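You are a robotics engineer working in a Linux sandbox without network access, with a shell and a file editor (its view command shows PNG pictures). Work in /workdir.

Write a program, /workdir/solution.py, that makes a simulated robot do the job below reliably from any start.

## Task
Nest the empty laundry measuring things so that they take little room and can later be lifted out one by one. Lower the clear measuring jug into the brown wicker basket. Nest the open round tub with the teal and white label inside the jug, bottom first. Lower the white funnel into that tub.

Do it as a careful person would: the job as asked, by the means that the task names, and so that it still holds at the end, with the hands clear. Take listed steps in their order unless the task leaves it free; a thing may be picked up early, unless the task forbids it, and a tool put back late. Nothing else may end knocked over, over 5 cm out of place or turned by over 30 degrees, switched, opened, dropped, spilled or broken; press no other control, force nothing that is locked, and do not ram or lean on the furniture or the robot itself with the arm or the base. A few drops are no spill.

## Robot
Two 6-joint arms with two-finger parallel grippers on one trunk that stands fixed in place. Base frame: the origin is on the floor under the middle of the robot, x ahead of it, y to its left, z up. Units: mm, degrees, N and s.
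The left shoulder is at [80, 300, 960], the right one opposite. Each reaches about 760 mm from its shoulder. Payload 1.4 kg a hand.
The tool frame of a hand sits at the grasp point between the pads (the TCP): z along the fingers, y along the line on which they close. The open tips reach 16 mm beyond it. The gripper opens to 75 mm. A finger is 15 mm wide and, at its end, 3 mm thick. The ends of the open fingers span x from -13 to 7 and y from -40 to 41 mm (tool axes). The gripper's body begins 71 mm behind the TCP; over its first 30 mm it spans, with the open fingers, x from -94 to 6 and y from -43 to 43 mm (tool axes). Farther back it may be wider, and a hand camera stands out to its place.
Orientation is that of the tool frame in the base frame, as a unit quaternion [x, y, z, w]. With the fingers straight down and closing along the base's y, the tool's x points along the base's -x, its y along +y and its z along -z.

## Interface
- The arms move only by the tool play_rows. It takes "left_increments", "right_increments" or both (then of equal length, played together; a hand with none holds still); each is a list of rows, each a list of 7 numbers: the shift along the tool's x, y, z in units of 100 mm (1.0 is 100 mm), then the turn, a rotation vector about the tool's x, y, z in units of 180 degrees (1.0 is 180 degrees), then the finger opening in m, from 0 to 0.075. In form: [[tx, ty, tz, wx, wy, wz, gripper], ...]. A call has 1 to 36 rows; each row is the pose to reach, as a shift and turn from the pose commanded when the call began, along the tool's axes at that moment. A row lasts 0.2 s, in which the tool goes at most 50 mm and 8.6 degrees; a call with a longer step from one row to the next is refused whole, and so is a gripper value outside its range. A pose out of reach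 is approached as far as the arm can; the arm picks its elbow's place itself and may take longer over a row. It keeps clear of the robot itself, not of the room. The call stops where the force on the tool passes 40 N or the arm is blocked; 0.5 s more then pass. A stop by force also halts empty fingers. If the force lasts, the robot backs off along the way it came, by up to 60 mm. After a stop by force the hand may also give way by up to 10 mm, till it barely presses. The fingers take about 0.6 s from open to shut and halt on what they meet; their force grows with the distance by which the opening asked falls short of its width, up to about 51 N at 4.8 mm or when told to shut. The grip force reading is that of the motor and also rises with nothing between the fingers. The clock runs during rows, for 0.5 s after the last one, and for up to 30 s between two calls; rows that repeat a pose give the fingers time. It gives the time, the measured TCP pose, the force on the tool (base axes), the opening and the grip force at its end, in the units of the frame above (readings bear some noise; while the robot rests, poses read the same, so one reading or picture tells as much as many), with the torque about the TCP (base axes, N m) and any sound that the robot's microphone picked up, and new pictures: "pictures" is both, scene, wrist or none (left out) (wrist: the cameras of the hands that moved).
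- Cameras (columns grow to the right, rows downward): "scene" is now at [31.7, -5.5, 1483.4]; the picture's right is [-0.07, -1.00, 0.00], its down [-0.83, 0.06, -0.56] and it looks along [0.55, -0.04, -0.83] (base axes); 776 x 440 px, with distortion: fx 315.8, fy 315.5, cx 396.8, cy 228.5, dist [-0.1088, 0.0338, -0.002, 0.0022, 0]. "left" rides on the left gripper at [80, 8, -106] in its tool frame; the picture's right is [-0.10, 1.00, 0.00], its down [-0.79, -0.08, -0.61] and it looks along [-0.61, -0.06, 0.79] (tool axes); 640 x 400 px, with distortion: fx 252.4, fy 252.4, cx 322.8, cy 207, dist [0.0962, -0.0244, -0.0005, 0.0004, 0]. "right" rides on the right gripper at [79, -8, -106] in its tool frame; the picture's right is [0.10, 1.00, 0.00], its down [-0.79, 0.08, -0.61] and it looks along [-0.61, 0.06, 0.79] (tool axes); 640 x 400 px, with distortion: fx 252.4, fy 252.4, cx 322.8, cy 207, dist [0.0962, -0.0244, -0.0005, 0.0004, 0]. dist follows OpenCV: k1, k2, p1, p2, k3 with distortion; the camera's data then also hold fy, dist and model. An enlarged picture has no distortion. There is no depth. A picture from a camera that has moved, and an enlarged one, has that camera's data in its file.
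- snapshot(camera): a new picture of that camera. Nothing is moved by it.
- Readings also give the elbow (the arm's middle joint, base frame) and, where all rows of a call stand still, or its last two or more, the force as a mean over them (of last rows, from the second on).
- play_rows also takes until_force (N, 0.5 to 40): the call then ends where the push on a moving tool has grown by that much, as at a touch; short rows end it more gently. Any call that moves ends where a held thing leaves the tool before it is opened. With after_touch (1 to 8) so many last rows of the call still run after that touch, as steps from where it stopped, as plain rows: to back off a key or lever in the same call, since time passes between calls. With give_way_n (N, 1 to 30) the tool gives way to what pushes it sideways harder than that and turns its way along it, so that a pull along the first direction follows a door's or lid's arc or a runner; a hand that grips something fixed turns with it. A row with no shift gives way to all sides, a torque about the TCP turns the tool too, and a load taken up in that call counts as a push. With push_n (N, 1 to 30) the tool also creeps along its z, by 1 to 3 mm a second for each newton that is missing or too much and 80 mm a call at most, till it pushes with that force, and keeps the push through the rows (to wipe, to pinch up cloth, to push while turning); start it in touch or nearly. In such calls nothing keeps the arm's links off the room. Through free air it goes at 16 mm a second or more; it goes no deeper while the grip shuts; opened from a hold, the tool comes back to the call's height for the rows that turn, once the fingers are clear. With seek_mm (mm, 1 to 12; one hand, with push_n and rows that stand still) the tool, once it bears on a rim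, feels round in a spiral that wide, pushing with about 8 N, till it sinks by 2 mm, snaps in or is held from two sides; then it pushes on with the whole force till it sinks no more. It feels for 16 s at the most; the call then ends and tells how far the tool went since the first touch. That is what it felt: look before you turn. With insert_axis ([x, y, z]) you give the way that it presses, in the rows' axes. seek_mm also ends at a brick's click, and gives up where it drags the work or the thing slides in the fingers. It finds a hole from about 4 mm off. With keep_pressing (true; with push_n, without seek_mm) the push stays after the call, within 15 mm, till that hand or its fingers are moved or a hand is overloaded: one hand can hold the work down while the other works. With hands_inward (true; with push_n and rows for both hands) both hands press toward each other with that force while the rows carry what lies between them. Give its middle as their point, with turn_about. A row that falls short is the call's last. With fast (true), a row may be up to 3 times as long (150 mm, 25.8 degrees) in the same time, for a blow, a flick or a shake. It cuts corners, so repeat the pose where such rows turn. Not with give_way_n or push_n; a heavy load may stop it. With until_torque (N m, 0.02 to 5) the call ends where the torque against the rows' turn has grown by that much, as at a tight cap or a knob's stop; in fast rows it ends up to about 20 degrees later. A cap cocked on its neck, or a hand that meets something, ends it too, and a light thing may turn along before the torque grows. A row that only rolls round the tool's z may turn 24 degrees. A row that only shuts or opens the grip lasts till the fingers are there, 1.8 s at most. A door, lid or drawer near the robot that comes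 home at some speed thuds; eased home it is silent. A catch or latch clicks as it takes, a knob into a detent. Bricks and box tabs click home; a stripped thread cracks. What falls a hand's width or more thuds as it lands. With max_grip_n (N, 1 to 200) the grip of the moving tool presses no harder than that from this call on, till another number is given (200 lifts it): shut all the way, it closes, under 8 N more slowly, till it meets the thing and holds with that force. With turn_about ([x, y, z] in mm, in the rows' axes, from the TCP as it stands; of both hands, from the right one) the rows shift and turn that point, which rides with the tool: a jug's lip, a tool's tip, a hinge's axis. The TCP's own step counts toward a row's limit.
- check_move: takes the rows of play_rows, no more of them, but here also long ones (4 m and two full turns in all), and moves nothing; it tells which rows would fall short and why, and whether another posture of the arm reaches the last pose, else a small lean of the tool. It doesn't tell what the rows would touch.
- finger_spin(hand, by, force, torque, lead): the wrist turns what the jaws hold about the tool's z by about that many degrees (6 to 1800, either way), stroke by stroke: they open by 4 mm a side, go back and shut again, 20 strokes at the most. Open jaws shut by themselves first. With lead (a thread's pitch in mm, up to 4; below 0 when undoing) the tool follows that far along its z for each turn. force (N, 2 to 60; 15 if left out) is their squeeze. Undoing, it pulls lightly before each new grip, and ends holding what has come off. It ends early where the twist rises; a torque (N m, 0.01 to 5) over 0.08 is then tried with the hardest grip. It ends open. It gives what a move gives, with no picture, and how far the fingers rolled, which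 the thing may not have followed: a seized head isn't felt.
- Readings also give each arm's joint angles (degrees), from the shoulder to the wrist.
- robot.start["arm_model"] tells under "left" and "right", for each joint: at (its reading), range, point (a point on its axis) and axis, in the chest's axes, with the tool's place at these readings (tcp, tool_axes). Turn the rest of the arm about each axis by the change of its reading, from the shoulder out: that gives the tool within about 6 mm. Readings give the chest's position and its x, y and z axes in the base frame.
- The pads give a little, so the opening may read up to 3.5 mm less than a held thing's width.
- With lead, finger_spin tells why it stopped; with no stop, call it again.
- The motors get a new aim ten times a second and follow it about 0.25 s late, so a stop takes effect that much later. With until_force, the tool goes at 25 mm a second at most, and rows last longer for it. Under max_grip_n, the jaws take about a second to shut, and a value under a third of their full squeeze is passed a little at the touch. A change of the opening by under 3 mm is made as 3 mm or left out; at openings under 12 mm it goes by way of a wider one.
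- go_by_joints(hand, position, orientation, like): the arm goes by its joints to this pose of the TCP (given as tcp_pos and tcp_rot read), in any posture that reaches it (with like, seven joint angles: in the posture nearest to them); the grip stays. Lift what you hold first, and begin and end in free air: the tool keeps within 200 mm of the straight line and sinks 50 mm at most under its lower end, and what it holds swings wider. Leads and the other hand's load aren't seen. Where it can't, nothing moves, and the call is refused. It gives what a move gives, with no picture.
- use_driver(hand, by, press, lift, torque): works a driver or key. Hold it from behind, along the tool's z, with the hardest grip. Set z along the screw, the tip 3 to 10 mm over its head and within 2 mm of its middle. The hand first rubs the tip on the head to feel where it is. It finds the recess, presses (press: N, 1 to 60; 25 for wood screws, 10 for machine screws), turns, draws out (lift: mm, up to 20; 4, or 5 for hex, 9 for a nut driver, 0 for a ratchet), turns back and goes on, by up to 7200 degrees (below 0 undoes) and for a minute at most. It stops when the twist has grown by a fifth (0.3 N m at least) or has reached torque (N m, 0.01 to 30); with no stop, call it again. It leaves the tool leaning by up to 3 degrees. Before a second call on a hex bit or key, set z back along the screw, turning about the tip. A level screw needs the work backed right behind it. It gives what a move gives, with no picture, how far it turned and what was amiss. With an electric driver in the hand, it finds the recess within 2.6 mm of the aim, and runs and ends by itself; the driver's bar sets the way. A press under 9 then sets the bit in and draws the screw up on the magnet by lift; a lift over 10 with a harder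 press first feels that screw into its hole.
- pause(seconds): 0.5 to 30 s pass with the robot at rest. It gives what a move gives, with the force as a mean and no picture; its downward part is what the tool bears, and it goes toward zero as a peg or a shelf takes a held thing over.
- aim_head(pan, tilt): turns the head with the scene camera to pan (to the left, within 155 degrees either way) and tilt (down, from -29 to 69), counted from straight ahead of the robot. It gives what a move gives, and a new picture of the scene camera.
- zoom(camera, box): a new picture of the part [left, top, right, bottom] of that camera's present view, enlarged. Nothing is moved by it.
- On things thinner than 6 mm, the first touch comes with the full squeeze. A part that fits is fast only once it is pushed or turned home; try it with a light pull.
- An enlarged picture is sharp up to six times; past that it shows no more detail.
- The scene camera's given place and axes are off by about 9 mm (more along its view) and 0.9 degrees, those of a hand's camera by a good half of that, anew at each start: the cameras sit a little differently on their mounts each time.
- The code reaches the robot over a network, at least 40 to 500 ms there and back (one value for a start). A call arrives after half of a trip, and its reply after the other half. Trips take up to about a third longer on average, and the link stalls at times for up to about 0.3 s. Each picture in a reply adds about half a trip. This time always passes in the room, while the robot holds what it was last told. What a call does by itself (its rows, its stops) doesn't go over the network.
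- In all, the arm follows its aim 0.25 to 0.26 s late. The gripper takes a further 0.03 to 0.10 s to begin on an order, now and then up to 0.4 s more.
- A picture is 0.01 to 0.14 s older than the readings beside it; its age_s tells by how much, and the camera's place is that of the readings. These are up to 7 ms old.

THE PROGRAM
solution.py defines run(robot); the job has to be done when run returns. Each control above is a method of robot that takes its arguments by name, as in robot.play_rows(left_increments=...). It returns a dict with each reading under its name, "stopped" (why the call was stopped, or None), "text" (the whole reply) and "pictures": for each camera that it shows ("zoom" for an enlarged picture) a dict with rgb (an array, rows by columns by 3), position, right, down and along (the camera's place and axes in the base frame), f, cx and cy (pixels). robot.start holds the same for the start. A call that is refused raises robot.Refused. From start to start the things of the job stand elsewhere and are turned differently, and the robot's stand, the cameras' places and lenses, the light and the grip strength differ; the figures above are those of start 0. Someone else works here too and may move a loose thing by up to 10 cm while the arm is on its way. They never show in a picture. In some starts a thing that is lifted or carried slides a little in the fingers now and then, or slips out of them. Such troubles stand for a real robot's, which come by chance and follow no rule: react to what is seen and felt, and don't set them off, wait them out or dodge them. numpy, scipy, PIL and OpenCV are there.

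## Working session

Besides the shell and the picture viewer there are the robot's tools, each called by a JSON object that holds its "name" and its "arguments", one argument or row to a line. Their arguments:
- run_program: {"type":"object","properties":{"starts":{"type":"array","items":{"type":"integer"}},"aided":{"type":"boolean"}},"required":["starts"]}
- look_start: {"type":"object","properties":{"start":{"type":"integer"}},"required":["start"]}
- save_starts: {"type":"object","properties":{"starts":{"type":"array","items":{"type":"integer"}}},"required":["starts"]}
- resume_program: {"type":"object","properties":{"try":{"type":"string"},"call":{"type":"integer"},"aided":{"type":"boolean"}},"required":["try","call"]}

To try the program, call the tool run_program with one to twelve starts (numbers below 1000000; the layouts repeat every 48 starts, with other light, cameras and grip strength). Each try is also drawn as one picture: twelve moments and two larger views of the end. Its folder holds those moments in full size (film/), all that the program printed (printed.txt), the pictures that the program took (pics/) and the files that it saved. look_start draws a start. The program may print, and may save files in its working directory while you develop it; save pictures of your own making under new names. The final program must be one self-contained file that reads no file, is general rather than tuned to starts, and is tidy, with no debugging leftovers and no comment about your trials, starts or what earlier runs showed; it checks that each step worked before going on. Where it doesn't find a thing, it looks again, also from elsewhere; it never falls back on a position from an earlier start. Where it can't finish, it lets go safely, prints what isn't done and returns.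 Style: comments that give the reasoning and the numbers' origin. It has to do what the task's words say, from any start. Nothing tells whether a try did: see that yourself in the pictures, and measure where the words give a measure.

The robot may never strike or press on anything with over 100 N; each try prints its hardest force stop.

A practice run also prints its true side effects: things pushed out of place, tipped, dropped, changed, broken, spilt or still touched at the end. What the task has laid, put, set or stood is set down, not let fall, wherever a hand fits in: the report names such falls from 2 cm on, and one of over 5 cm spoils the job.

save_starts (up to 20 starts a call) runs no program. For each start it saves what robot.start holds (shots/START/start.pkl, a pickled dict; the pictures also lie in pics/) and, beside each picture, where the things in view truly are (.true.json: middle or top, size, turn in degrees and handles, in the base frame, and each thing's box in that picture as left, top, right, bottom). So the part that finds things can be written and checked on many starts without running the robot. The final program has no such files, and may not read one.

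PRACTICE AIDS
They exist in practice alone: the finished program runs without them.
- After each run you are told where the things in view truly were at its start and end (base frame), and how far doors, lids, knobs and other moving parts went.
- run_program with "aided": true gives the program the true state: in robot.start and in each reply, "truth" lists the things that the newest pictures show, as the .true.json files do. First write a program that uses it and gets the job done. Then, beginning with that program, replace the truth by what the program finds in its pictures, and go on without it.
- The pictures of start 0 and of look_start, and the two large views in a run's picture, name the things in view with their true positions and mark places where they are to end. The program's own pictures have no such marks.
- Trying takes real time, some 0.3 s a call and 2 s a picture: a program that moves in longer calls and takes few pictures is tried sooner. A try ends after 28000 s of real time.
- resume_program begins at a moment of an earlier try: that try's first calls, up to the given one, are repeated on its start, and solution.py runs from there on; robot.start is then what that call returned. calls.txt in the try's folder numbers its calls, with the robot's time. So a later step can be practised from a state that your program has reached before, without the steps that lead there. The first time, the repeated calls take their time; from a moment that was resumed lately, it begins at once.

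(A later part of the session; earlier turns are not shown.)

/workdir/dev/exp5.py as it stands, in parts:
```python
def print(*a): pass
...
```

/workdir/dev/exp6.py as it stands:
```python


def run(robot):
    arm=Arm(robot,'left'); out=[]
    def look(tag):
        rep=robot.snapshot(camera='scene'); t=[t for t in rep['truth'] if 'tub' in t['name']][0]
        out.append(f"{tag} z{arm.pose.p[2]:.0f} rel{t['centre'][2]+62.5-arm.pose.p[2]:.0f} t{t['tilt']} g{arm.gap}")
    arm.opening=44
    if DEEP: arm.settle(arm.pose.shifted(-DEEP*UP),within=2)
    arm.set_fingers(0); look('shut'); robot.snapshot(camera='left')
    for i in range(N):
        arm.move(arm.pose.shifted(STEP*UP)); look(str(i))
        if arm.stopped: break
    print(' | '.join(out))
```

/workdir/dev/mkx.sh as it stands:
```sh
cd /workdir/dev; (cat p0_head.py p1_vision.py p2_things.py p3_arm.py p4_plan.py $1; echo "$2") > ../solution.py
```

```bash
cd /workdir/dev; cat p2b_calib.py p2c_find.py
```

```text
# ---------------------------------------------------------------- the head camera's mount

def mount_error(pictures):
    """How the head camera truly sits on its mount, from pictures at several turns of the head.
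    Laid flat on the counter, all of them must show its pattern in the same places."""
    pixel = 3.0
    corner = np.array([450.0, -800.0, COUNTER + 2])  # the 2 mm allow for the cloths on it

    def on_counter(cells):
        return corner + pixel * np.concatenate([cells, 0 * cells[..., :1]], -1)

    def flat(picture):
        at = picture.project(on_counter(np.stack(np.meshgrid(np.arange(350), np.arange(434)), -1))).astype(np.float32)
        grey = cv2.remap(picture.layers[0], at[..., 0], at[..., 1], cv2.INTER_CUBIC)
        detail = cv2.GaussianBlur(grey, (0, 0), 1) - cv2.GaussianBlur(grey, (0, 0), 8)
        return np.clip(128 + 300 * detail, 0, 255).astype(np.uint8), picture.holds(at).astype(np.uint8)

    *others, main = pictures
    view, shown = flat(main)
    marks = cv2.goodFeaturesToTrack(view, 400, 0.03, 9, mask=shown, blockSize=7)
    pairs = []
    for picture in others:
        other = flat(picture)[0]
        there, found, _ = cv2.calcOpticalFlowPyrLK(view, other, marks, None, maxLevel=2)
        back = cv2.calcOpticalFlowPyrLK(other, view, there, None, maxLevel=2)[0]
        sure = (found & (np.linalg.norm(back - marks, axis=2) < 0.3) & picture.holds(picture.project(on_counter(there))))[:, 0] > 0
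        pairs.append((on_counter(marks[sure, 0]), picture, on_counter(there[sure, 0])))

    def corrected(points, picture, error):
        true = picture.remounted(error)
        rays = (points - picture.eye) @ picture.axes.T @ true.axes
        return (true.eye + rays * (corner[2] - true.eye[2]) / rays[:, 2:])[:, :2]

    def misfit(error):
        # The last terms hold the error near its stated size, about 9 mm and 0.9 degrees.
        return np.concatenate([(corrected(here, main, error) - corrected(there, picture, error)).ravel()
                               for here, picture, there in pairs] + [error / [10, 10, 15, 1.2, 1.2, 1.2]])

    # Marks on things that stand above the counter don't fit, and are given little weight.
    rough = least_squares(misfit, np.zeros(6), loss="soft_l1", f_scale=0.5).x
    return least_squares(misfit, rough, loss="cauchy", f_scale=0.7).x


# ---------------------------------------------------------------- finding things in a picture

def lattice(half_x, half_y, step):
    xs, ys = (np.arange(-(half // step), half // step + 1) * step for half in (half_x, half_y))
    return np.stack(np.meshgrid(xs, ys, [0.0]), -1).reshape(-1, 3)


def likely_places(picture, kind, squares, allowed):
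    """(match, pose) of an upright thing's body: the best in each 100 mm square of a region."""
    found = []
    for square in squares:
        shifts = lattice(50, 50, 4)
        places = square + shifts
        shifts = shifts[allowed(places) & picture.holds(picture.project(places + 0.8 * kind.height * UP))]
        if len(shifts):
            pose = Pose.upright(square, bearing(square))
            scores = sweep(picture, kind.body, pose, shifts, 1.6)
            found.append((scores.max(), pose.shifted(shifts[scores.argmax()])))
    return sorted(found, key=lambda one: -one[0])


def turned_to_fit(picture, kind, pose):
    """The pose, turned about its own axis so that the handle or tab lies where it shows."""
    if not kind.marks:
        return pose
    poses = [pose * Pose.upright(np.zeros(3), angle) for angle in np.arange(0, 360, 3.0)]

    def evidence(candidate):
        along, shown = alignment(picture, kind.marks, candidate, 0.8)
        # Marks that should show and don't count against a turn; hidden ones say nothing.
        return ((along - 0.15) * shown).sum()

    return max(poses, key=evidence)


def settled(picture, kind, pose, slack):
    """The pose and match of a thing that stands within slack (mm) of this pose."""
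    shifts = lattice(slack, slack, 2)
    pose = pose.shifted(shifts[sweep(picture, kind.body, pose, shifts, 1.2).argmax()])
    pose = turned_to_fit(picture, kind, fit(picture, kind.body, pose, pose.p, [10, 10, 0, 0, 0, 0], reach=3)[0])
    return fit(picture, kind.outline, pose, pose.p, [10, 10, 0, 0, 0, 5], reach=2)


def contrast(picture, image, ends, shifts, inner, outer):
    """How much brighter an image is inside a contour than outside, at many shifts. The strokes
    run anticlockwise as seen, and the image is read so many mm to their right."""
    points = ends.mean(1)
    right = np.cross(ends[:, 1] - ends[:, 0], picture.eye - points)
    right /= np.linalg.norm(right, axis=1, keepdims=True)
    inner, outer = (picture.project(points + distance * right + shifts[:, None]) for distance in (inner, outer))
    shown = picture.holds(inner) & picture.holds(outer)
    steps = (picture.sample(image, inner) - picture.sample(image, outer)).clip(-1, 1)
    return (steps * shown).sum(1) / np.maximum(shown.sum(1), 0.6 * shown.shape[1])


def basket_in(picture, middle, half_x, half_y):
    """The basket's pose and match. Along the far side and both ends, its rim must be wicker
    coloured and what lies just beyond must not."""
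    brown = picture.layers[1] + picture.layers[2]
    # The logarithm of red over blue is about 0.8 for wicker, and under 0.35 for tiles and cloth.
    wicker = np.clip((brown - 0.35) / 0.25, 0, 1)
    best = Pose.upright(middle, 0), 0
    for step, shifts, angles in ((12, lattice(half_x, half_y, 12), np.arange(0, 180, 6.0)),
                                 (4, lattice(16, 16, 4), np.arange(-6, 7, 1.5)),
                                 (1.5, lattice(5, 5, 1), np.arange(-1.5, 2, 0.5))):
        soft = cv2.GaussianBlur(wicker, (0, 0), 0.5 * step * picture.scale(middle))
        start, best = best[0], (None, -2)
        for angle in angles:
            pose = Pose.upright(start.p, start.yaw + angle)
            rope = pose(BASKET_ROPE)
            skyline = np.abs(wrap(bearing(rope[:, 1] - rope[:, 0]) - bearing(rope[:, 0] - picture.eye) + 90)) > 68
            scores = contrast(picture, soft, rope[skyline], shifts, 5.5 - step, 8.5 + step)  # the rope's radius is 7 mm
            if scores.max() > best[1]:
                best = pose.shifted(shifts[scores.argmax()]), scores.max()
    return best


def into_basket(picture, basket):
    """The picture without what the basket's near wall hides."""
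    rope = basket(BASKET_ROPE[:, 0] * [0.96, 0.94, 1])
    return picture.within(picture.area(np.r_[rope, rope + 200 * level(bearing(basket.p - picture.eye))], 0))


def haze(picture, basket):
    """The picture as it shows the clear jug in the basket. Wicker, lit or shaded, has a fixed
    share of blue to red; the jug adds grey, and so blue beyond that share."""
    floor = picture.project(basket(lattice(140, 90, 3) + BASKET_FLOOR * UP))
    red, _, blue = picture.sample(picture.rgb, floor[picture.holds(floor)]).T + 1
    share = np.percentile(blue / red, 30)
    grey = ((picture.rgb[..., 2] - share * picture.rgb[..., 0]) / np.median(red)).astype(np.float32)
    # Opening takes out the bright gaps of the weave, and leaves the jug's silhouette.
    size = int(6 * picture.scale(basket.p)) | 1
    solid = cv2.morphologyEx(cv2.GaussianBlur(grey, (0, 0), 1), cv2.MORPH_OPEN, np.ones((size, size)))
    return picture.showing([grey.clip(None, 0.28), 1.5 * solid.clip(None, 0.28)], 0.07)


def without_weave(picture, basket):
    """The picture as it shows white things in the basket: wicker is dark in blue, and opening
    takes out the bright gaps of the weave."""
    size = int(6 * picture.scale(basket.p)) | 1
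    blue = cv2.morphologyEx(cv2.GaussianBlur(picture.rgb[..., 2], (0, 0), 0.7), cv2.MORPH_OPEN, np.ones((size, size)))
    return picture.showing([np.log(blue + 60)], 0.02)


def jug_in_basket(picture, basket):
    """The pose and match of the jug, from a picture of its haze."""
    wicker = picture.within(picture.area(basket(BASKET_ROPE[:, 0]), 0))
    low, high = (48, 3), (59, 144)
    place = basket.p + BASKET_FLOOR * UP
    for step, shifts in ((8, lattice(112, 56, 6) @ basket.R.T), (4, lattice(12, 12, 2)), (2.5, lattice(4, 4, 1))):
        left, right = facing(picture.eye - place, low, high)
        sides = flanks(picture.eye - place, low, high)
        half = len(sides) // 2
        # Its thick foot is hazier than the rest, and so shows all round.
        contour = np.concatenate([arc(*high, right, left + 360), sides[:half, ::-1], arc(*low), sides[half:]])
        soft = cv2.GaussianBlur(picture.layers[1] / 0.15, (0, 0), 0.5 * step * picture.scale(place))
        scores = contrast(wicker, soft, contour + place, shifts, -step, step)
        place = place + shifts[scores.argmax()]
    return settled(picture, JUG, Pose.upright(place, 0), 6)[0], scores.max()


def standing_in(picture, kind, basket):
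    """The pose and match of the likeliest upright thing of this kind in the basket."""
    squares = basket.p + (BASKET_FLOOR + 4 * (kind is TUB)) * UP + lattice(100, 100, 100)
    found = likely_places(picture, kind, squares, lambda places: inside_basket(basket, places) > 40)
    return settled(picture, kind, found[0][1], 8) if found else (basket, 0)


def in_hand(picture, kind, expected, tool):
    """The pose and match of a held thing. The hand is up to 15 mm off its readings, and the
    thing may have swung between the pads. One picture hardly tells its distance, so its
    height is kept near what the readings say."""
    shifts, tries = lattice(21, 21, 3), []
    for angle in range(-24, 25, 6):
        pose = expected.turned(angle * tool.R[:, 1], tool.p)
        scores = sweep(picture, kind.body, pose, shifts, 1.6)
        tries.append((scores.max() - 0.005 * abs(angle), pose, shifts[scores.argmax()]))
    _, prior, shift = max(tries, key=lambda one: one[0])
    return fit(picture, kind.outline, prior, tool.p, [10, 10, 3, 3, 3, 4], prior.shifted(shift), reach=3)


def still_there(before, now, kind, pose):
    """What share of the edges by which a thing was found in one picture shows in a later one."""
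    (then, seen), (still, shown) = (alignment(picture, kind.outline, pose, 1.2) for picture in (before, now))
    weight = then.clip(0) * seen * shown
    # The 2 keeps a thing that is all but hidden from counting as gone.
    return (weight @ still + 2) / (weight @ then + 2)


def spout_hole(picture, tub):
    """How much darker than everything round it the darkest spot in the tub's mouth is. The
    9 mm hole in the funnel's spout is what shows of the funnel there."""
    scale = picture.scale(tub.p)
    soft = cv2.GaussianBlur(picture.layers[0], (0, 0), 0.8 * scale)
    round_it = [np.maximum(*(np.roll(soft, np.rint(radius * scale * way[:2]).astype(int), (0, 1)) for radius in (5, 7.5)))
                for way in level(np.arange(0, 360, 30.0))]
    mouth = picture.within(picture.area(tub(arc(TUB.radius - 4, TUB.height)[:, 0]), 0)).clear
    return ((np.min(round_it, 0) - soft) * mouth).max()
```

```bash
cd /workdir/dev; cat p3_arm.py p4_plan.py
```

```text
# ---------------------------------------------------------------- the arms

ROOTS = {"left": np.array([60.0, 300.0, 960.0]), "right": np.array([60.0, -300.0, 960.0])}  # on the first joints


class Setback(Exception):
    """A step did not work out; the job goes on from a fresh look at the counter."""


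class Arm:
    """The joints are soft and sticky, so the tool rests some millimetres off its command.
    Every move is therefore counted from where the tool has been read to be."""

    def __init__(self, robot, hand):
        self.robot, self.hand, self.root = robot, hand, ROOTS[hand]
        self.opening = 75
        self.read(robot.start)

    def read(self, reply):
        def reading(name):
            return np.array(reply[f"{self.hand}_{name}"], float)
        self.pose = Pose(reading("tcp_pos"), Rotation.from_quat(reading("tcp_rot")).as_matrix())
        self.elbow, self.gap, self.support = reading("elbow"), reading("opening"), reading("force")[2]
        self.stopped = reply["stopped"]

    @property
    def holds(self):
        """Shut on nothing, the fingers read under 1 mm; the thinnest wall reads as 3 mm."""
        return self.opening == 0 and self.gap > 1.5

    def play(self, rows):
        self.read(self.robot.play_rows(**{f"{self.hand}_increments": rows}))

    def move(self, target, opening=None):
        """Go straight to a pose, easing in and out, at up to 45 mm and 8 degrees a row."""
        self.opening = self.opening if opening is None else opening
        step = self.pose.inverse() * target
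        shift, twist = step.p, turn_vector(step.R)
        count = int(1.5 * max(np.linalg.norm(shift) / 45, np.linalg.norm(twist) / 8)) + 2
        t = np.arange(1, count + 1) / count
        self.play([[*(part * shift / 100).tolist(), *(part * twist / 180).tolist(), self.opening / 1000]
                   for part in t * t * (3 - 2 * t)])

    def settle(self, target, opening=None, within=3.0):
        """Go to a pose and make up for what friction has kept back."""
        for _ in range(3):
            self.move(target, opening)
            if self.stopped or np.linalg.norm(target.p - self.pose.p) < within:
                break

    def set_fingers(self, opening):
        self.opening = opening
        self.play([[0, 0, 0, 0, 0, 0, opening / 1000]] * 2)

    def feel_down(self, target):
        """Sink to a pose in steps of 8 mm, and stop where something bears the hand: the tool
        stalls and the force rises, by about 0.85 N for each millimetre that is kept back.
        Returns how far above the pose the tool has ended."""
        free, stalls = [], 0
        while self.pose.p[2] > target.p[2] + 2 and not self.stopped:
            before = self.pose.p[2]
            self.move(target.at_height(max(before - 8, target.p[2] - 1)))
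            if before - self.pose.p[2] > 3:
                free, stalls = free + [self.support], 0
                continue
            stalls += 1
            # Friction alone reads as up to 3 N on the way down.
            if self.support > (np.median(free) if free else 3) + 6 or stalls > 5:
                self.move(self.pose.shifted(7 * UP))  # takes the push off, and no more
                break
        return self.pose.p[2] - target.p[2]

    def hiding(self, picture):
        """The picture with this arm in the way: the fingers, the camera and its stalk, the
        gripper's body, the wrist and the forearm."""
        parts = [(finger_points(self.gap), 4), (BULK[:1, :3], 22), (BULK[:3, :3], 9),
                 (np.array([(x, y, -85) for x in (-85, -3) for y in (-35, 35)] + [(-44, 0, -240)]), 25)]
        for points, margin in parts:
            picture = picture.behind(self.pose(points), margin)
        return picture.behind(np.array([self.pose([-44, 0, -220]), self.elbow]), 55)

    def park(self):
        """Fold the arm out to its side, where it hides nothing from the head camera."""
        heading = np.sign(self.root[1]) * 50
        self.move(Pose(self.root + 160 * level(heading), aimed(heading, 10)), 20)


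# ---------------------------------------------------------------- planning

def aimed(heading, pitch):
    """The tool's axes with the fingers closing level, square to the heading, and leaning
    toward it by pitch from straight down. Leaning is what gives these arms their reach."""
    return turn(times(heading, UP)) @ turn(times(-pitch, [0, 1, 0])) @ np.diag([-1.0, 1.0, -1.0])


def reach(root, tool):
    """How far a tool pose lies inside the arm's reach. The lengths are those of the arm model:
    the wrist's centre is fixed to the tool and lies in the arm's upright plane; from there it
    is 74 mm to the fifth joint, 252.3 to the elbow and 264 to the shoulder."""
    wrist = tool([-43.5, 0, -166.6]) - root
    fingers = tool.R[..., 2]
    way = (fingers * level(bearing(wrist))).sum(-1) + 1j * fingers[..., 2]
    span = across(wrist) - 20 + 1j * wrist[..., 2] - 74 * way / np.abs(way)
    cosine = (np.abs(span) ** 2 + 252.3 ** 2 - 264 ** 2) / (2 * 252.3 * np.abs(span))
    fifth = wrap(np.degrees(np.angle(span / way) - np.arccos(cosine.clip(-1, 1))) - 13.7)
    # The fifth joint ends at 88 degrees either way; a degree of it is about 4 mm at the tool.
    return np.minimum(516.3 - np.abs(span), 4 * (88 - np.abs(fifth)))


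def finger_points(opening):
    """The fingers' outer edges in the tool's frame. Each is a plate with a straight edge at
    x = 7 and a slanted one, and a rib that thickens from the 3 mm of its tip."""
    slanted = ((16, -8), (8, -14), (0, -20), (-10, -28), (-20, -37), (-30, -48), (-40, -60), (-55, -90))
    return np.array([(x, side * (opening / 2 + thick), z) for z, edge in slanted for side in (-1, 1)
                     for x, thick in ((7, 3 + 0.3 * (16 - z)), (edge, 3))])


# The hand's camera, its stalk and the gripper's body, as balls: x, y, z, radius.
BULK = np.array([(80, 0, -113, 20), (50, 0, -113, 12), (20, 0, -113, 12), (-44, 0, -120, 50)])


def least(values):
    return values.min(-1, keepdims=True)


def bulk_room(tool, distance):
    return least(distance(tool(BULK[:, :3])) - BULK[:, 3])


def room(tool, opening, distance):
    """The least distance of the whole hand from something."""
    return np.minimum(least(distance(tool(finger_points(opening)))), bulk_room(tool, distance))


def from_things(basket, cups):
    """The distance of points from the counter, the basket's wall and upright round things,
    each given as (pose, radius, height)."""
    def distance(points):
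        z = points[..., 2]
        wall = np.maximum(np.abs(inside_basket(basket, points)) - BASKET_WALL, z - COUNTER - BASKET.height)
        return np.min([z - COUNTER, wall] + [np.maximum(across(points - pose.p) - radius, z - pose.p[2] - height)
                                             for pose, radius, height in cups], axis=0)
    return distance


def best_plan(weigh, *ranges):
    """Choose a plan's free numbers from their ranges. weigh gives a cost and a list of
    (margin, margin wanted). The ranges are sampled at random, then ever closer round the best
    samples. Returns the numbers, their cost and their least margin."""
    low, high = np.array(ranges, float).T
    chance = np.random.default_rng(0)
    samples = chance.uniform(low, high, (8000, len(low)))
    for spread in (0.1, 0.05, 0.02, 0.01, 0):
        cost, margins = weigh(*samples.T[..., None])
        for margin, wanted in margins:
            cost = cost + 10 * (1 - margin / wanted).clip(0) ** 2
        order = np.argsort(cost[:, 0])[:40]
        best = samples[order[0]], cost[order[0], 0], min(margin[order[0], 0] for margin, _ in margins)
        scatter = spread * (high - low) * chance.normal(size=(40, 40, len(low)))
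        scatter[0] = 0
        samples = (samples[order] + scatter).reshape(-1, len(low)).clip(low, high)
    return best


def heading_of(tool):
    return bearing(tool.R[..., 1]) - 90


def in_sight(tool, point):
    """How far the gripper's body and the wrist keep off the head camera's line to a point."""
    line = (point - HEAD) / np.linalg.norm(point - HEAD, axis=-1, keepdims=True)
    return least(np.linalg.norm(np.cross(tool([(-44, 0, -110), (-44, 0, -200)]) - HEAD, line), axis=-1) - 55)


class Move:
    """A plan for one arm to take a thing and to put it where it belongs. `grip_at` and `end_at`
    turn free numbers into a tool pose, a cost and margins. A swing is the angle from the arm's
    own bearing to the hand's heading. `held` is the thing's pose in the tool's frame."""

    def __init__(self, arm, poses):
        self.arm, self.root, self.thing = arm, arm.root, poses[self.kind]
        self.among(poses)
        numbers, self.cost, self.margin = best_plan(self.weighed, *self.grips, *self.ends)
        self.grip, self.numbers = self.grip_at(*numbers[:3])[0], numbers[3:]
        self.lifted = self.over(self.grip, self.grip.inverse() * self.thing)

    def among(self, poses):
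        self.poses = poses
        self.others = from_things(poses[BASKET], [(pose, kind.radius + 3, kind.height) for kind, pose in poses.items()
                                                  if kind not in (BASKET, self.kind)])

    def weighed(self, *numbers):
        """A grip is only as good as the way of putting the thing down that it allows."""
        grip, cost, margins = self.grip_at(*numbers[:3])
        held = grip.inverse() * self.thing
        end_cost, end_margins = self.weighed_end(held, *numbers[3:])
        return cost + end_cost + (numbers[0] / 60) ** 2, margins + end_margins + [
            (reach(self.root, grip), 25), (reach(self.root, self.over(grip, held)), 25),
            (room(grip, self.opening, self.others), 12)]

    def weighed_end(self, held, *numbers):
        end, cost, margins = self.end_at(held, *numbers)
        beside = self.beside(end, held)
        hidden = (self.kind.radius - in_sight(beside, (beside * held)([0, 0, self.kind.height / 2]))).clip(0)
        return cost + (numbers[0] / 60) ** 2 + (hidden / 25) ** 2, margins + [
            (reach(self.root, tool), 25) for tool in (end, self.over(end, held), beside)]

    def end(self, held):
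        """The tool's pose at which to let go. The plan is changed only if it has lost its room,
        and then as little as will do."""
        def weigh(*numbers):
            cost, margins = self.weighed_end(held, *numbers)
            return cost + sum(((new - old) / 20) ** 2 for new, old in zip(numbers, self.numbers)), margins

        if min(margin.min() for margin, _ in weigh(*self.numbers[:, None, None])[1]) < -2:
            self.numbers, _, margin = best_plan(weigh, *self.ends)
            if margin < -5:
                raise Setback(f"the {self.kind.name} can't be brought into the {self.into.name} as it is held")
        return self.end_at(held, *self.numbers)[0]

    def over(self, tool, held):
        """This pose at the height at which the thing's foot passes 20 mm over the highest rim."""
        thing = tool * held
        droop = self.kind.radius * np.sin(np.radians(thing.tilt))
        return tool.shifted(times(self.highest_rim + 20 + droop - thing.p[..., 2], UP))

    def beside(self, end, held):
        """Where the head camera sees both the held thing and the place that it is to go."""
        return self.over(end, held).shifted([0, np.sign(self.root[1]) * 90, 0])

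    def standing(self, held, spot, swing):
        """The held thing upright at spot, turned so as to give the hand this swing."""
        return Pose.upright(spot, bearing(spot - self.root) + swing - heading_of(held.inverse()))


class CupMove(Move):
    """The jug and the tub are too wide for the gripper, so they are pinched by the wall."""
    grips = (-60, 60), (-1, 1), (15, 60)  # swing, left or right, pitch
    opening, gaps, allowance = 44, (1.5, 11), 22

    def pinch(self, swing, side, pitch):
        """The fingers close along a radius and can only lean along the rim, so they take it
        on the left or the right. The hand is rolled by the wall's slope, which leaves the
        cup hanging upright."""
        heading = bearing(self.thing.p - self.root) + swing
        side = np.where(side < 0, -1, 1)
        point = self.thing.p + times(side * (self.kind.radius - 1), level(heading + 90)) + self.pinch_height * UP
        return Pose(point, turn(times(-side * self.slope, level(heading))) @ aimed(heading, pitch))


class JugMove(CupMove):
    kind, into = JUG, BASKET
    release, overshoot = 30, 15
    pinch_height, slope = 136, 4.0
    highest_rim = COUNTER + BASKET.height
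    ends = (-50, 50), (-100, 100), (-45, 45)  # swing, place along and across the basket

    def grip_at(self, swing, side, pitch):
        tool = self.pinch(swing, side, pitch)
        # The handle takes up the first 25 degrees of the rim either way, fingers included,
        # and the spout the last 42. A degree is a millimetre there.
        angle = np.abs(wrap(bearing(tool.p - self.thing.p) - self.thing.yaw))
        return tool, ((pitch - 28) / 25) ** 2, [(angle - 25, 25), (138 - angle, 20)]

    def end_at(self, held, swing, along, aside):
        basket = self.poses[BASKET]
        spot = basket(np.stack([along, aside, 0 * along + BASKET_FLOOR], -1))
        jug = self.standing(held, spot, swing)
        tool = jug * held.inverse()
        footprint = np.r_[JUG.radius * level(np.arange(0, 360, 30.0)), [(102, -12, 0), (102, 12, 0)]]
        free = least(inside_basket(basket, jug(footprint))) - BASKET_WALL
        # Both arms have to work here later, and do so best within 500 mm of their roots.
        far = sum(((across(spot - root) - 500).clip(0) / 50) ** 2 for root in ROOTS.values())
        return tool, far + (along / 120) ** 2, [(free, 25), (room(tool, self.opening, self.others), 12)]


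class TubMove(CupMove):
    kind, into = TUB, JUG
    release, overshoot = 12, 0
    pinch_height, slope = 124, 2.7
    highest_rim = COUNTER + BASKET_FLOOR + JUG.height
    ends = ((-50, 50),)  # swing

    def grip_at(self, swing, side, pitch):
        return self.pinch(swing, side, pitch), ((pitch - 28) / 25) ** 2, []

    def end_at(self, held, swing):
        tub = self.standing(held, self.poses[JUG].p + (4 + 16) * UP, swing)  # the jug's foot is 4 mm thick
        tool = tub * held.inverse()
        return tool, 0, [(room(tool, 12, from_things(self.poses[BASKET], [])), 12)]


class FunnelMove(Move):
    """The funnel stands on its mouth and is taken by the spout. With its tab it is 91 mm long,
    and the tub narrows from 100 to 88 mm: level, it would wedge half way down. It goes in
    tipped by 22 degrees toward the tab, which shortens it to 85 mm, and ends loose on the floor."""
    kind, into = FUNNEL, TUB
    release, overshoot, gaps = 26, 10, (10, 21)
    opening = 60
    highest_rim = TubMove.highest_rim
    grips = (-70, 70), (-1, 1), (15, 62)  # swing, unused, pitch
    ends = (-60, 60), (-15, 15), (0, 44)  # swing, tip across the tab, height over the tub's floor

    def grip_at(self, swing, _, pitch):
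        heading = bearing(self.thing.p - self.root) + swing
        # The pads are wider behind the TCP, so the spout is taken 3 mm behind it.
        point = self.thing.p + 3 * level(heading) + 75 * UP
        return Pose(point, aimed(heading, pitch)), ((pitch - 35) / 40) ** 2, []

    def end_at(self, held, swing, aside, height):
        tub, jug = self.poses[TUB], self.poses[JUG]
        tip = turn(np.stack([aside, 0 * aside + 22, 0 * aside], -1))
        # The middle of mouth and tab goes on the tub's axis; the tipped tab hangs 17 mm under it.
        middle = self.standing(held, tub.p + times(2 + 17 + height, UP), swing)
        tool = middle * Pose(rotated(tip, [-7, 0, 0]), tip) * held.inverse()
        # A point of the fingers is free if it is within a rim or above it.
        fingers = tool(finger_points(18))
        mouths = [(least(np.maximum(kind.radius - 2 - across(fingers - pose.p), fingers[..., 2] - pose.p[2] - kind.height)), 3)
                  for pose, kind in ((tub, TUB), (jug, JUG))]
        return tool, (height / 15) ** 2 + (aside / 15) ** 2, mouths + [(bulk_room(tool, self.others), 10)]

    @property
    def allowance(self):
        """How far short it may stop, if it is not to drop by more than 48 mm."""
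        return 48 - self.numbers[2]
```

```bash
cd /workdir/dev; cat p5_eyes.py p6_job.py
```

```text
# ---------------------------------------------------------------- looking

def in_basket(poses, kind):
    return kind in poses and inside_basket(poses[BASKET], poses[kind].p) > 0


def nested(poses, kind):
    """Whether a thing is where the job wants it. Side by side, two of them would be twice as far apart."""
    if kind is JUG:
        return in_basket(poses, JUG)
    outer = JUG if kind is TUB else TUB
    return nested(poses, outer) and kind in poses and across(poses[kind].p - poses[outer].p) < 45


class Eyes:
    """The head camera."""

    def __init__(self, robot, arms):
        self.robot, self.arms, self.found_in = robot, arms, {}
        self.error = np.zeros(6)
        self.error = mount_error([self.aim(pan, tilt) for pan, tilt in ((-35, 40), (35, 40), (0, 20), (0, 55))])

    def aim(self, pan, tilt):
        self.told = Picture(self.robot.aim_head(pan=pan, tilt=tilt)["pictures"]["scene"])
        return self.past_arms(self.told.remounted(self.error))

    def past_arms(self, picture):
        for arm in self.arms:
            picture = arm.hiding(picture)
        return picture

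    def close_up(self, point, half):
        """An enlarged picture of what lies within half (mm) of a point."""
        true = self.told.remounted(self.error)
        size, reach_px = np.array([true.width, true.height]), half * true.scale(point)
        middle = true.project(point).clip(0, size)
        box = np.r_[middle - reach_px, middle + reach_px].clip(0, np.tile(size, 2))
        picture = Picture(self.robot.zoom(camera="scene", box=box.astype(int).tolist())["pictures"]["zoom"])
        picture.eye, picture.axes = true.eye, picture.axes @ self.told.axes.T @ true.axes
        return self.past_arms(picture)

    def basket_view(self, basket):
        return self.close_up(basket.p + 90 * UP, 170)

    def view_of(self, kind, pose):
        return self.close_up(pose([0, 0, kind.height / 2]), 45 + kind.height / 2)

    def survey(self):
        """The poses of all the things that can be found. If one is missing, the head is turned
        and looks again."""
        best = {}
        for pan in (0, 20, -20):
            best = max(best, self.look_round(pan), key=len)
            if len(best) == 4:
                break
        if pan:
            self.aim(0, 55)
        return best

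    def look_round(self, pan):
        poses, tiles = self.basket_with_contents(pan), []
        for kind in (TUB, FUNNEL, JUG):  # the faintest last, when the others' places are ruled out
            if poses and kind not in poses:
                tiles = tiles or [self.close_up(np.array([510, y, COUNTER + 50]), 240) for y in (-330, 330)]
                self.look_on_counter(kind, tiles, poses)
        return poses

    def basket_with_contents(self, pan=0):
        rough = basket_in(self.aim(pan, 55), np.array([550, 0, COUNTER]), 180, 500)[0]
        view = self.basket_view(rough)
        basket, match = basket_in(view, rough.p, 24, 24)
        note('basket', basket, match)
        if match < BASKET.sure:
            return {}
        poses, inside = {BASKET: basket}, into_basket(view, basket)
        tub, match = standing_in(inside, TUB, basket)
        note('nested tub', tub, match)
        if match > TUB.sure:
            poses[TUB], self.found_in[TUB] = tub, inside
            note('hole', None, spout_hole(inside, tub))
            if spout_hole(inside, tub) > 0.38:
                poses[FUNNEL] = tub
            inside = inside.behind(tub(TUB.hull()), 3)
            if FUNNEL not in poses:
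                view = without_weave(inside, basket)
                funnel, match = standing_in(view, FUNNEL, basket)
                note('loose funnel', funnel, match)
                if match > 0.45:
                    poses[FUNNEL], self.found_in[FUNNEL] = funnel, view
        self.found_in[JUG] = haze(inside, basket)
        jug, match = jug_in_basket(self.found_in[JUG], basket)
        note('nested jug', jug, match)
        if match > 0.27 and (TUB not in poses or across(jug.p - tub.p) > 100):
            poses[JUG] = jug
        elif TUB in poses:
            poses[JUG] = tub.shifted(-4 * UP)  # round the tub, the jug hardly shows
        return poses

    def look_on_counter(self, kind, tiles, poses):
        hull = poses[BASKET](BASKET_HULL)

        def free(places):
            return np.all([across(places - pose.p) > 80 for other, pose in poses.items() if other is not BASKET]
                          + [inside_basket(poses[BASKET], places) < -30], axis=0)

        squares = np.array([550, 0, COUNTER]) + lattice(200, 700, 100)
        places = [found for tile in tiles for found in likely_places(tile.behind(hull, 8), kind, squares, free)]
        for _, place in sorted(places, key=lambda one: -one[0])[:2]:
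            view = self.view_of(kind, place).behind(hull, 8)
            pose, match = settled(view, kind, place, 12)
            note('counter ' + kind.name, pose, match, _)
            if match > kind.sure:
                poses[kind], self.found_in[kind] = pose, view
                return

    def unmoved(self, kind, poses, carried=None):
        """Whether a thing is still where it was found. `carried` is (kind, pose) of a held thing."""
        pose, basket = poses[kind], poses[BASKET]
        view = self.basket_view(basket) if in_basket(poses, kind) else self.view_of(kind, pose)
        if carried:
            view = view.behind(carried[1](carried[0].hull()), 8)
        if kind is BASKET:
            now, match = basket_in(view, basket.p, 24, 24)
            note('unmoved basket', now, match)
            return match > 0.7 * BASKET.sure and across(now.p - basket.p) < 8
        if kind is JUG and in_basket(poses, JUG):
            view = haze(into_basket(view, basket), basket)
        if kind is FUNNEL and in_basket(poses, FUNNEL):
            view = without_weave(view, basket)
        share = still_there(self.found_in[kind], view, kind, pose)
        note('unmoved ' + kind.name, pose, share)
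        return share > 0.45

    def held(self, kind, expected, tool):
        """The pose of a held thing as it is seen, or as expected if it can't be made out."""
        pose, match = in_hand(self.view_of(kind, expected), kind, expected, tool)
        note('expected ' + kind.name, expected, 0)
        note('held ' + kind.name, pose, match)
        return pose if match > 0.4 else expected

    def came_along(self, kind, put, lifted):
        """Whether a thing shows better where the hand would have lifted it than where it was put."""
        view = self.close_up(put.p + kind.height * UP, 130)
        there, here = (sweep(view, kind.body, pose, lattice(12, 12, 2), 1.2).max() for pose in (put, lifted))
        note('along ' + kind.name, None, there, here)
        return here > max(there, 0.8 * kind.sure)


# ---------------------------------------------------------------- the job

class Job:
    def __init__(self, robot):
        self.arms = [Arm(robot, hand) for hand in ROOTS]
        for arm in self.arms:
            arm.move(Pose(arm.pose.p + 90 * UP, aimed(0, 15)))  # the hands start as low as the things' rims
            arm.park()
        self.eyes = Eyes(robot, self.arms)
        self.poses = {}

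    def left_to_do(self):
        """Look at everything afresh; the steps whose result does not show, in their order."""
        self.poses = self.eyes.survey()
        return [step for step in (JugMove, TubMove, FunnelMove) if not nested(self.poses, step.kind)]

    def transfer(self, step):
        if step.kind not in self.poses:
            raise Setback(f"the {step.kind.name} can't be found")
        move = min((step(arm, self.poses) for arm in self.arms), key=lambda move: move.cost)
        note('plan', None, move.arm.hand, 180 - move.grip.tilt, move.margin, *move.numbers)
        if move.margin < -3:
            raise Setback(f"no hand can get at the {step.kind.name}")
        arm = move.arm
        try:
            self.put(move, self.take(move))
        except Setback:
            self.set_back(move)
            raise
        finally:
            arm.settle(arm.pose.at_height(max(arm.pose.p[2], 975)), within=8)  # the fingers then clear every rim
            arm.park()

    def take(self, move):
        """Grip the thing and lift it. Returns its pose in the tool's frame."""
        arm, name = move.arm, move.kind.name
        arm.move(move.lifted, move.opening)
        arm.settle(move.grip.at_height(move.thing.p[2] + move.kind.height + 40))
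        if not self.eyes.unmoved(move.kind, self.poses):
            raise Setback(f"the {name} is no longer where it was seen")
        short = arm.feel_down(move.grip)
        if short > 5:
            raise Setback(f"the fingers met something on their way to the {name}")
        arm.set_fingers(0)
        note('grip', None, short, arm.gap)
        if not move.gaps[0] < arm.gap < move.gaps[1]:
            arm.set_fingers(move.opening)
            raise Setback(f"the fingers did not shut on the {name} as they should")
        held = arm.pose.inverse() * move.thing
        self.carry(move, move.lifted)
        return held

    def carry(self, move, target, within=5):
        move.arm.settle(target, within=within)
        self.check_hold(move)

    def check_hold(self, move):
        if not move.arm.holds:
            raise Setback(f"the {move.kind.name} has slipped out of the fingers")

    def put(self, move, held):
        arm = move.arm
        for _ in range(4):
            held = self.line_up(move, held)
            if self.eyes.unmoved(move.into, self.poses, (move.kind, arm.pose * held)) and self.lower(move, held):
                return self.let_go(move, held)
            # From where the thing was lifted, the arm hides nothing of the basket.
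            self.carry(move, move.over(arm.pose, held))
            self.carry(move, move.lifted, within=20)
            self.poses.update(self.eyes.basket_with_contents())
            move.among(self.poses)
        raise Setback(f"the {move.kind.name} does not go into the {move.into.name}")

    def line_up(self, move, held):
        """Bring the thing beside its place and see how it hangs, till the plan holds still."""
        arm = move.arm
        for looks in range(3):
            beside = move.beside(move.end(held), held)
            step = arm.pose.inverse() * beside
            if looks and np.linalg.norm(step.p) < 25 and np.linalg.norm(turn_vector(step.R)) < 10:
                break
            self.carry(move, beside)
            if move.kind is JUG:  # too faint to be measured so, and the basket has room to spare
                break
            held = arm.pose.inverse() * self.eyes.held(move.kind, arm.pose * held, arm.pose)
        return held

    def lower(self, move, held):
        """Lower the thing by feel. Returns whether it got down to its place."""
        arm, end = move.arm, move.end(held)
        self.carry(move, move.over(end, held), within=3)
        note('over ' + move.kind.name, arm.pose * held, 0, fresh=1)
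        short = arm.feel_down(end.shifted(-move.overshoot * UP)) - move.overshoot
        self.check_hold(move)
        note('down ' + move.kind.name, arm.pose * held, short, *move.numbers, fresh=1)
        return short < move.allowance

    def let_go(self, move, held):
        arm = move.arm
        if move.kind is not TUB:
            return arm.set_fingers(move.release)
        # The outer finger has no room to open, so the hand gives way toward the tub's middle.
        inward = level(bearing((arm.pose * held).p - arm.pose.p))
        arm.move(arm.pose.shifted(4 * inward), move.release)
        arm.set_fingers(move.release)
        # That finger is a wedge between tub and jug, and could lift both. Rolling the hand
        # inward about the fingertip takes it off both walls.
        seated, low = self.poses[JUG].shifted(4 * UP), arm.pose
        for roll in (12, 20, 26):
            rolled = low.turned(roll * np.cross(UP, inward), low([0, 0, 16]) - 6 * inward)
            arm.settle(rolled)
            arm.settle(rolled.shifted(45 * UP), within=6)
            if not self.eyes.came_along(TUB, seated, seated.shifted(arm.pose.p - rolled.p)):
                return
            note('HANGS', None, 0)
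        arm.settle(rolled)
        raise Stuck("the tub clings to the fingers")

    def set_back(self, move):
        """Stand what the hand still holds where it was taken from."""
        arm = move.arm
        if arm.holds:
            arm.settle(arm.pose.at_height(move.lifted.p[2]), within=8)
            arm.settle(move.lifted)
            arm.feel_down(move.grip.shifted(-10 * UP))
        if arm.opening == 0:
            arm.set_fingers(move.release)


class Stuck(Exception):
    pass


def run(robot):
    job = Job(robot)
    for _ in range(7):
        steps = job.left_to_do()
        if not steps:
            return
        try:
            job.transfer(steps[0])
        except Setback as why:
            note('SETBACK', None, str(why))
            if 'found' in str(why): return
    print("Not done:", *(step.kind.name for step in job.left_to_do()))
```

```bash
cd /workdir; sh dev/mkx.sh exp6.py "DEEP,N,STEP=6,6,28"; ls runs | tail -20; sed -n 70,85p runs/016_start54/calls.txt | cut -c1-200
```

```text
014_start54
015_start54
015_start55
015_start57
015_start59
015_start60
015_start61
015_start62
015_start64
015_start65
015_start67
016_start54
016_start55
016_start62
016_start64
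016_start70
016_start71
016_start72
016_start74
017_start54
70 116.3 s zoom
71 120.5 s play_rows
72 122.6 s play_rows
73 123.8 s play_rows
74 124.0 s zoom
75 125.5 s play_rows
76 126.7 s play_rows
77 127.9 s play_rows
78 129.1 s play_rows
79 130.3 s play_rows
80 131.9 s play_rows
81 133.7 s play_rows
82 135.0 s play_rows
83 136.2 s play_rows
84 139.4 s play_rows
85 140.7 s aim_head
```

{"name": "resume_program", "arguments": {
  "try": "runs/016_start54",
  "call": 79,
  "aided": true
}}

```text
start 54: the program ran to its end; ended at 144 s after 16 calls; force stops 0; side effects: stain powder tub is still touched; picture: runs/018_start54/film.png
truly, at the start (base frame, mm): measuring jug middle [437.0, -197.0, 822.0], turned -74.0 degrees; wicker basket middle [450.0, 100.0, 815.0], turned -90.0 degrees; empty stain powder tub middle [474.0, 394.0, 813.0], turned -109.0 degrees; funnel middle [491.0, -407.0, 792.0], turned -105.0 degrees; top left built-in cupboard drawer middle [509.0, 413.0, 556.0], slid to 0.0 (shut 0.0, open 353.0)
truly, at the end (base frame, mm): measuring jug middle [432.0, 48.0, 830.0], turned -136.0 degrees; wicker basket middle [450.0, 100.0, 815.0], turned -90.0 degrees; empty stain powder tub middle [452.0, 398.0, 951.0], turned -102.0 degrees; funnel middle [491.0, -407.0, 792.0], turned -105.0 degrees
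truly, parts that move: top left built-in cupboard drawer slides from 0 (shut) to 353 (open) mm: 0 at the start, 0 to 0 on the way, 0 at the end
shut z869 rel6 t1 g4.2 | 0 z873 rel5 t4 g4.2 | 1 z895 rel5 t6 g4.2 | 2 z923 rel5 t6 g4.2 | 3 z951 rel4 t6 g4.2 | 4 z976 rel4 t6 g4.2 | 5 z1008 rel4 t5 g4.2
```

```bash
cd /workdir/dev; cat lg.py an.py; python3 - <<'E'
import json,glob
for d in sorted(glob.glob('../runs/01[56]_*')):
    try: rows=[json.loads(l) for l in open(d+'/log.txt')]
    except: continue
    out=[]
    for i,r in enumerate(rows):
        if r['tag']=='plan': plan=r
        if r['tag']=='grip': out.append(f"[{plan['vals'][0][0]} p{plan['vals'][1]:.0f} s{r['vals'][0]:.0f} g{r['vals'][1]}]")
        if r['tag']=='SETBACK': out.append('X:'+r['vals'][0][4:24])
        if r['tag']=='down tub': out.append(f"down tub short{r['vals'][0]:.0f} fall{r['truth']['tub'][2]-825:.0f} errz{r['err'][2]:.0f}")
    print(d[-11:],' '.join(out))
E
```

```text
import sys,json,re
def rows(f): return [json.loads(l) for l in open(f+'/log.txt')]
def show(r):
    o=f"{r['n']}:{r['tag']} "+' '.join(str(v) for v in r['vals'])
    if 'err' in r: o+=' e'+','.join(str(int(x)) for x in r['err'])+(f" y{r['dyaw']}" if r['dyaw'] else '')+(f" t{r['tilt'][0]}/{r['tilt'][1]}" if any(r['tilt']) else '')
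    if r['tag'].startswith('down') and 'foot' in r: o+=f" z{r['foot']:.0f}"
    return o
if __name__=='__main__':
    pat=sys.argv[1]
    for f in sys.argv[2:]:
        print('==',f.split('/')[-1],' | '.join(show(r) for r in rows(f) if re.search(pat,r['tag'])))
"""anomalies and ranges over runs"""
import sys,collections,numpy as np
from lg import rows,show
R=collections.defaultdict(list)
for f in sys.argv[1:]:
    rs=rows(f); odd=[]; seen=collections.Counter()
    for r in rs:
        t,v=r['tag'],r['vals']; e=r.get('err'); big=e and np.linalg.norm(e)
        if t in('SETBACK','STOP','HANGS'): odd.append(f"{r['n']}:{t} "+(v[0][:52] if t!='HANGS' else ''))
        elif t.startswith(('counter','nested','loose','basket')):
            R[t+(' true' if big is not None and big<30 else ' false')].append(v[0])
            if big and 6<big<30 and t!='nested jug': odd.append(show(r))
        elif t=='hole':
            T,F=r['truth']['tub'],r['truth'].get('funnel',[0,0]); R['hole '+str(bool(np.hypot(T[0]-F[0],T[1]-F[1])<45))].append(v[0])
        elif t.startswith('unmoved'):
            R[t+(' true' if big<12 or (t=='unmoved jug' and big<32) else ' moved')].append(v[0])
        elif t.startswith('held'):
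            R[t].append(v[0]); R[t+' err'].append(round(big,1))
        elif t.startswith('over'): R[t+' err'].append(round(np.hypot(*e[:2]),1))
        elif t.startswith('down'):
            R[t+' short'].append(v[0]); R[t+' fall'].append(r['foot']-{'jug':757,'tub':762,'funnel':764}[t.split()[1]]); seen[t]+=1
            if seen[t]>1 or v[0]>10: odd.append(show(r))
        elif t.startswith('along'): R['along there'].append(v[0]); R['along here'].append(v[1])
        elif t=='grip': R['gap '+('funnel' if v[1]>10 else 'cup')].append(v[1])
    if odd: print(f.split('/')[-1],' | '.join(odd))
print('; '.join(f"{k} n{len(v)} {min(v):g}..{max(v):g}" for k,v in sorted(R.items())))
015_start54 [r p34 s-1 g4.6] [l p28 s0 g4.2] down tub short2 fall14 errz0 [r p60 s1 g14.8] X:funnel can't be brou X:funnel can't be foun
015_start55 [r p39 s0 g4.5] [l p37 s-1 g5.2] down tub short2 fall14 errz0 [r p62 s2 g15.7] X:funnel can't be brou X:funnel can't be foun
015_start57 [r p44 s-0 g4.4] [l p44 s-0 g4.8] down tub short1 fall15 errz-1 [r p62 s0 g15.9]
015_start59 [r p46 s0 g4.5] [l p31 s1 g4.5] X:tub is not in the ha [l p31 s1 g4.0] down tub short1 fall16 errz-2 [r p55 s1 g15.5]
015_start60 [r p36 s-1 g4.8] [l p46 s-0 g4.5] down tub short2 fall13 errz1 [r p51 s-1 g15.7]
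015_start61 [r p46 s1 g4.6] [l p50 s2 g5.0] down tub short2 fall16 errz-1 [r p55 s0 g14.4]
015_start62 X:jug is no longer whe [r p30 s1 g4.6] [l p29 s2 g3.5] down tub short1 fall13 errz1 X:tub can't be found
015_start64 [r p41 s-1 g3.5] [l p28 s-0 g3.8] down tub short-1 fall12 errz-1 [r p62 s0 g15.0] X:funnel can't be brou X:funnel can't be foun
015_start65 X:jug is no longer whe [r p44 s-5 g4.7] [l p45 s-3 g5.1] down tub short2 fall16 errz-2 [r p62 s-0 g16.2]
015_start67 [r p46 s-2 g4.6] [l p42 s0 g5.1] down tub short5 fall18 errz-0 [r p55 s-0 g15.2]
016_start54 [r p35 s-2 g4.6] [l p28 s1 g3.8] X:tub has slipped out  [l p28 s1 g4.6] X:tub has slipped out  [l p28 s-1 g4.6] down tub short1 fall16 errz-1 [r p55 s-3 g15.6]
016_start55 [r p37 s-0 g4.2] [l p39 s1 g5.2] down tub short2 fall15 errz1 [r p62 s-1 g16.1]
016_start62 [r p30 s-2 g4.6] X:tub is no longer whe [l p29 s2 g4.6] down tub short2 fall17 errz-1 [r p54 s-2 g16.7]
016_start64 [r p40 s1 g3.5] [l p28 s1 g3.1] down tub short-0 fall15 errz-1 [r p62 s-0 g15.0]
016_start70 [r p37 s1 g4.4] [l p32 s-0 g4.7] down tub short4 fall18 errz1 [r p57 s0 g14.4] X:funnel can't be foun
016_start71 X:jug is no longer whe [r p34 s-0 g4.4] [l p37 s1 g3.5] X:tub has slipped out  [l p37 s2 g4.0] X:tub has slipped out  [l p37 s2 g4.6] down tub short-1 fall15 errz-1 [r p61 s2 g15.1]
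016_start72 [r p30 s-1 g4.6] [l p29 s-2 g4.2] down tub short1 fall15 errz0 [r p62 s0 g15.6]
016_start74 [r p45 s1 g5.3] [l p44 s-2 g4.6] down tub short2 fall17 errz-1 [r p57 s1 g16.0]
```

```bash
cd /workdir/dev; cat vt.py; python3 lg.py 'hole' ../runs/015_* ../runs/016_*
```

```text
import sys,glob,pickle
for f in ('p0_head','p1_vision','p2_things','p2b_calib','p2c_find','p3_arm','p4_plan'): exec(open(f'/workdir/dev/{f}.py').read())
def ld(f):
    d=pickle.load(open(f,'rb')); return d,Picture(list(d['rep']['pictures'].values())[0])
NAME={JUG:'measuring jug',TUB:'empty stain powder tub',FUNNEL:'funnel',BASKET:'wicker basket'}
KIND={k.name:k for k in NAME}
def truepose(d,k,like=None):
    t=d['truth'][NAME[k]]; R=turn(t['yaw']*UP)
    if like is not None and t['tilt']>2: R=turn(wrap(t['yaw']-like.yaw)*UP)@like.R
    P=Pose(np.array(t['centre'])-R@[{JUG:15,FUNNEL:7.5}.get(k,0),0,k.height/2],R)
    return P.at_height(t['foot_top_z'][0]) if t['tilt']==0 else P
def draw(pic,items,S=1,gamma=1,crop=None):
    im=cv2.resize((255*(pic.rgb/255)**gamma).astype(np.uint8),None,fx=S,fy=S,interpolation=cv2.INTER_CUBIC)
    for outline,pose,col in items:
        e=pic.project(pose(outline(pose.inverse()(pic.eye)))).mean(1)*S+(S-1)/2
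        for u,v in e:
            if abs(u)<5000 and abs(v)<5000: cv2.circle(im,(int(u*16),int(v*16)),14,col,-1,cv2.LINE_AA,4)
    if crop is not None:
        u,v=(pic.project(crop[0])*S).astype(int); h=int(crop[1]*pic.scale(crop[0])*S)
        im=cv2.getRectSubPix(im,(2*h,2*h),(float(u),float(v)))
    return im
def sheet(ims,cols,w,h=None,out='/tmp/m.png'):
    ims=[cv2.resize(i,(w,h or int(w*i.shape[0]/i.shape[1])),interpolation=cv2.INTER_AREA) for i in ims]
    H=max(i.shape[0] for i in ims); W=np.zeros((H*((len(ims)+cols-1)//cols),w*cols,3),np.uint8)
    for k,i in enumerate(ims): W[H*(k//cols):H*(k//cols)+i.shape[0],w*(k%cols):w*(k%cols+1)]=i
    cv2.imwrite(out,W[...,::-1])
def G(p): return sorted(glob.glob('/workdir/runs/'+p))
import os
def calibrated(run):
    """loader giving calibrated pictures of a run folder"""
    heads=[ld(f)[1] for f in G(run+'/*head.pkl')]; c=f'/workdir/runs/{run}/cal.npy'
    if not os.path.exists(c): np.save(c,mount_error(heads))
    main=heads[-1]; true=main.remounted(np.load(c))
    def load(f):
        d,p=ld(f)
        if np.linalg.norm(p.eye-main.eye)<3: p.axes=p.axes@main.axes.T@true.axes; p.eye=true.eye
        return d,p
    return load
RUNS=[os.path.basename(r) for r in G('01[0-9]_start*') if glob.glob(r+'/*head.pkl')]
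def arms(d):
    out={}
    for h,a in d['arms'].items():
        A=Arm.__new__(Arm); A.pose=Pose(a['p'],a['R']); A.elbow=a['elbow']; A.gap=a['gap']; out[h]=A
    return out
def masked(d,p):
    for A in arms(d).values(): p=A.hiding(p)
    return p
ARUNS=[r for r in RUNS if r>'011']
def shade(p,im):
    im=im.copy(); im[p.clear==0]=im[p.clear==0]*[1,.6,.6]; return im
def basket_views(runs=None):
    """(run, file, d, inside picture, basket pose) for each survey's basket close-up"""
    import json
    for r in runs or ARUNS:
        L=calibrated(r); fs=G(r+'/*z_basket.pkl')
        if not fs:
            ns=[x['n'] for x in map(json.loads,open(f'/workdir/runs/{r}/log.txt')) if x['tag']=='basket']
            fs=[G(r+f'/{n:03d}_*.pkl')[0] for n in ns[:5]]
        for f in fs:
            d,p=ld(f); 
            main=ld(G(r+'/*head.pkl')[-1])[1]
            if np.linalg.norm(p.eye-main.eye)>3: continue
            d,p=L(f); B=truepose(d,BASKET)
            yield r,f,d,into_basket(masked(d,p),B),B
== 015_start54 29:hole 0.14 | 36:hole 0.17 | 42:hole 0.17 | 48:hole 0.15
== 015_start55 29:hole 0.15 | 36:hole 0.15 | 42:hole 0.13 | 48:hole 0.14
== 015_start57 29:hole 0.17 | 40:hole 0.99
== 015_start59 36:hole 0.21 | 46:hole 0.84
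== 015_start60 29:hole 0.11 | 39:hole 0.62
== 015_start61 29:hole 0.33 | 39:hole 0.85
== 015_start62 
== 015_start64 29:hole 0.16 | 36:hole 0.15 | 42:hole 0.12 | 48:hole 0.13
== 015_start65 37:hole 0.13 | 47:hole 0.47
== 015_start67 29:hole 0.25 | 39:hole 0.37 | 45:hole 0.38
== 016_start54 43:hole 0.13 | 53:hole 0.4
== 016_start55 29:hole 0.13 | 39:hole 0.45
== 016_start62 36:hole 0.13 | 46:hole 0.43
== 016_start64 29:hole 0.14 | 39:hole 0.45
== 016_start70 29:hole 0.21 | 39:hole 0.3 | 45:hole 0.28 | 51:hole 0.33
== 016_start71 51:hole 0.14 | 61:hole 0.78
== 016_start72 29:hole 0.14 | 39:hole 0.51
== 016_start74 29:hole 0.25 | 39:hole 0.55
```

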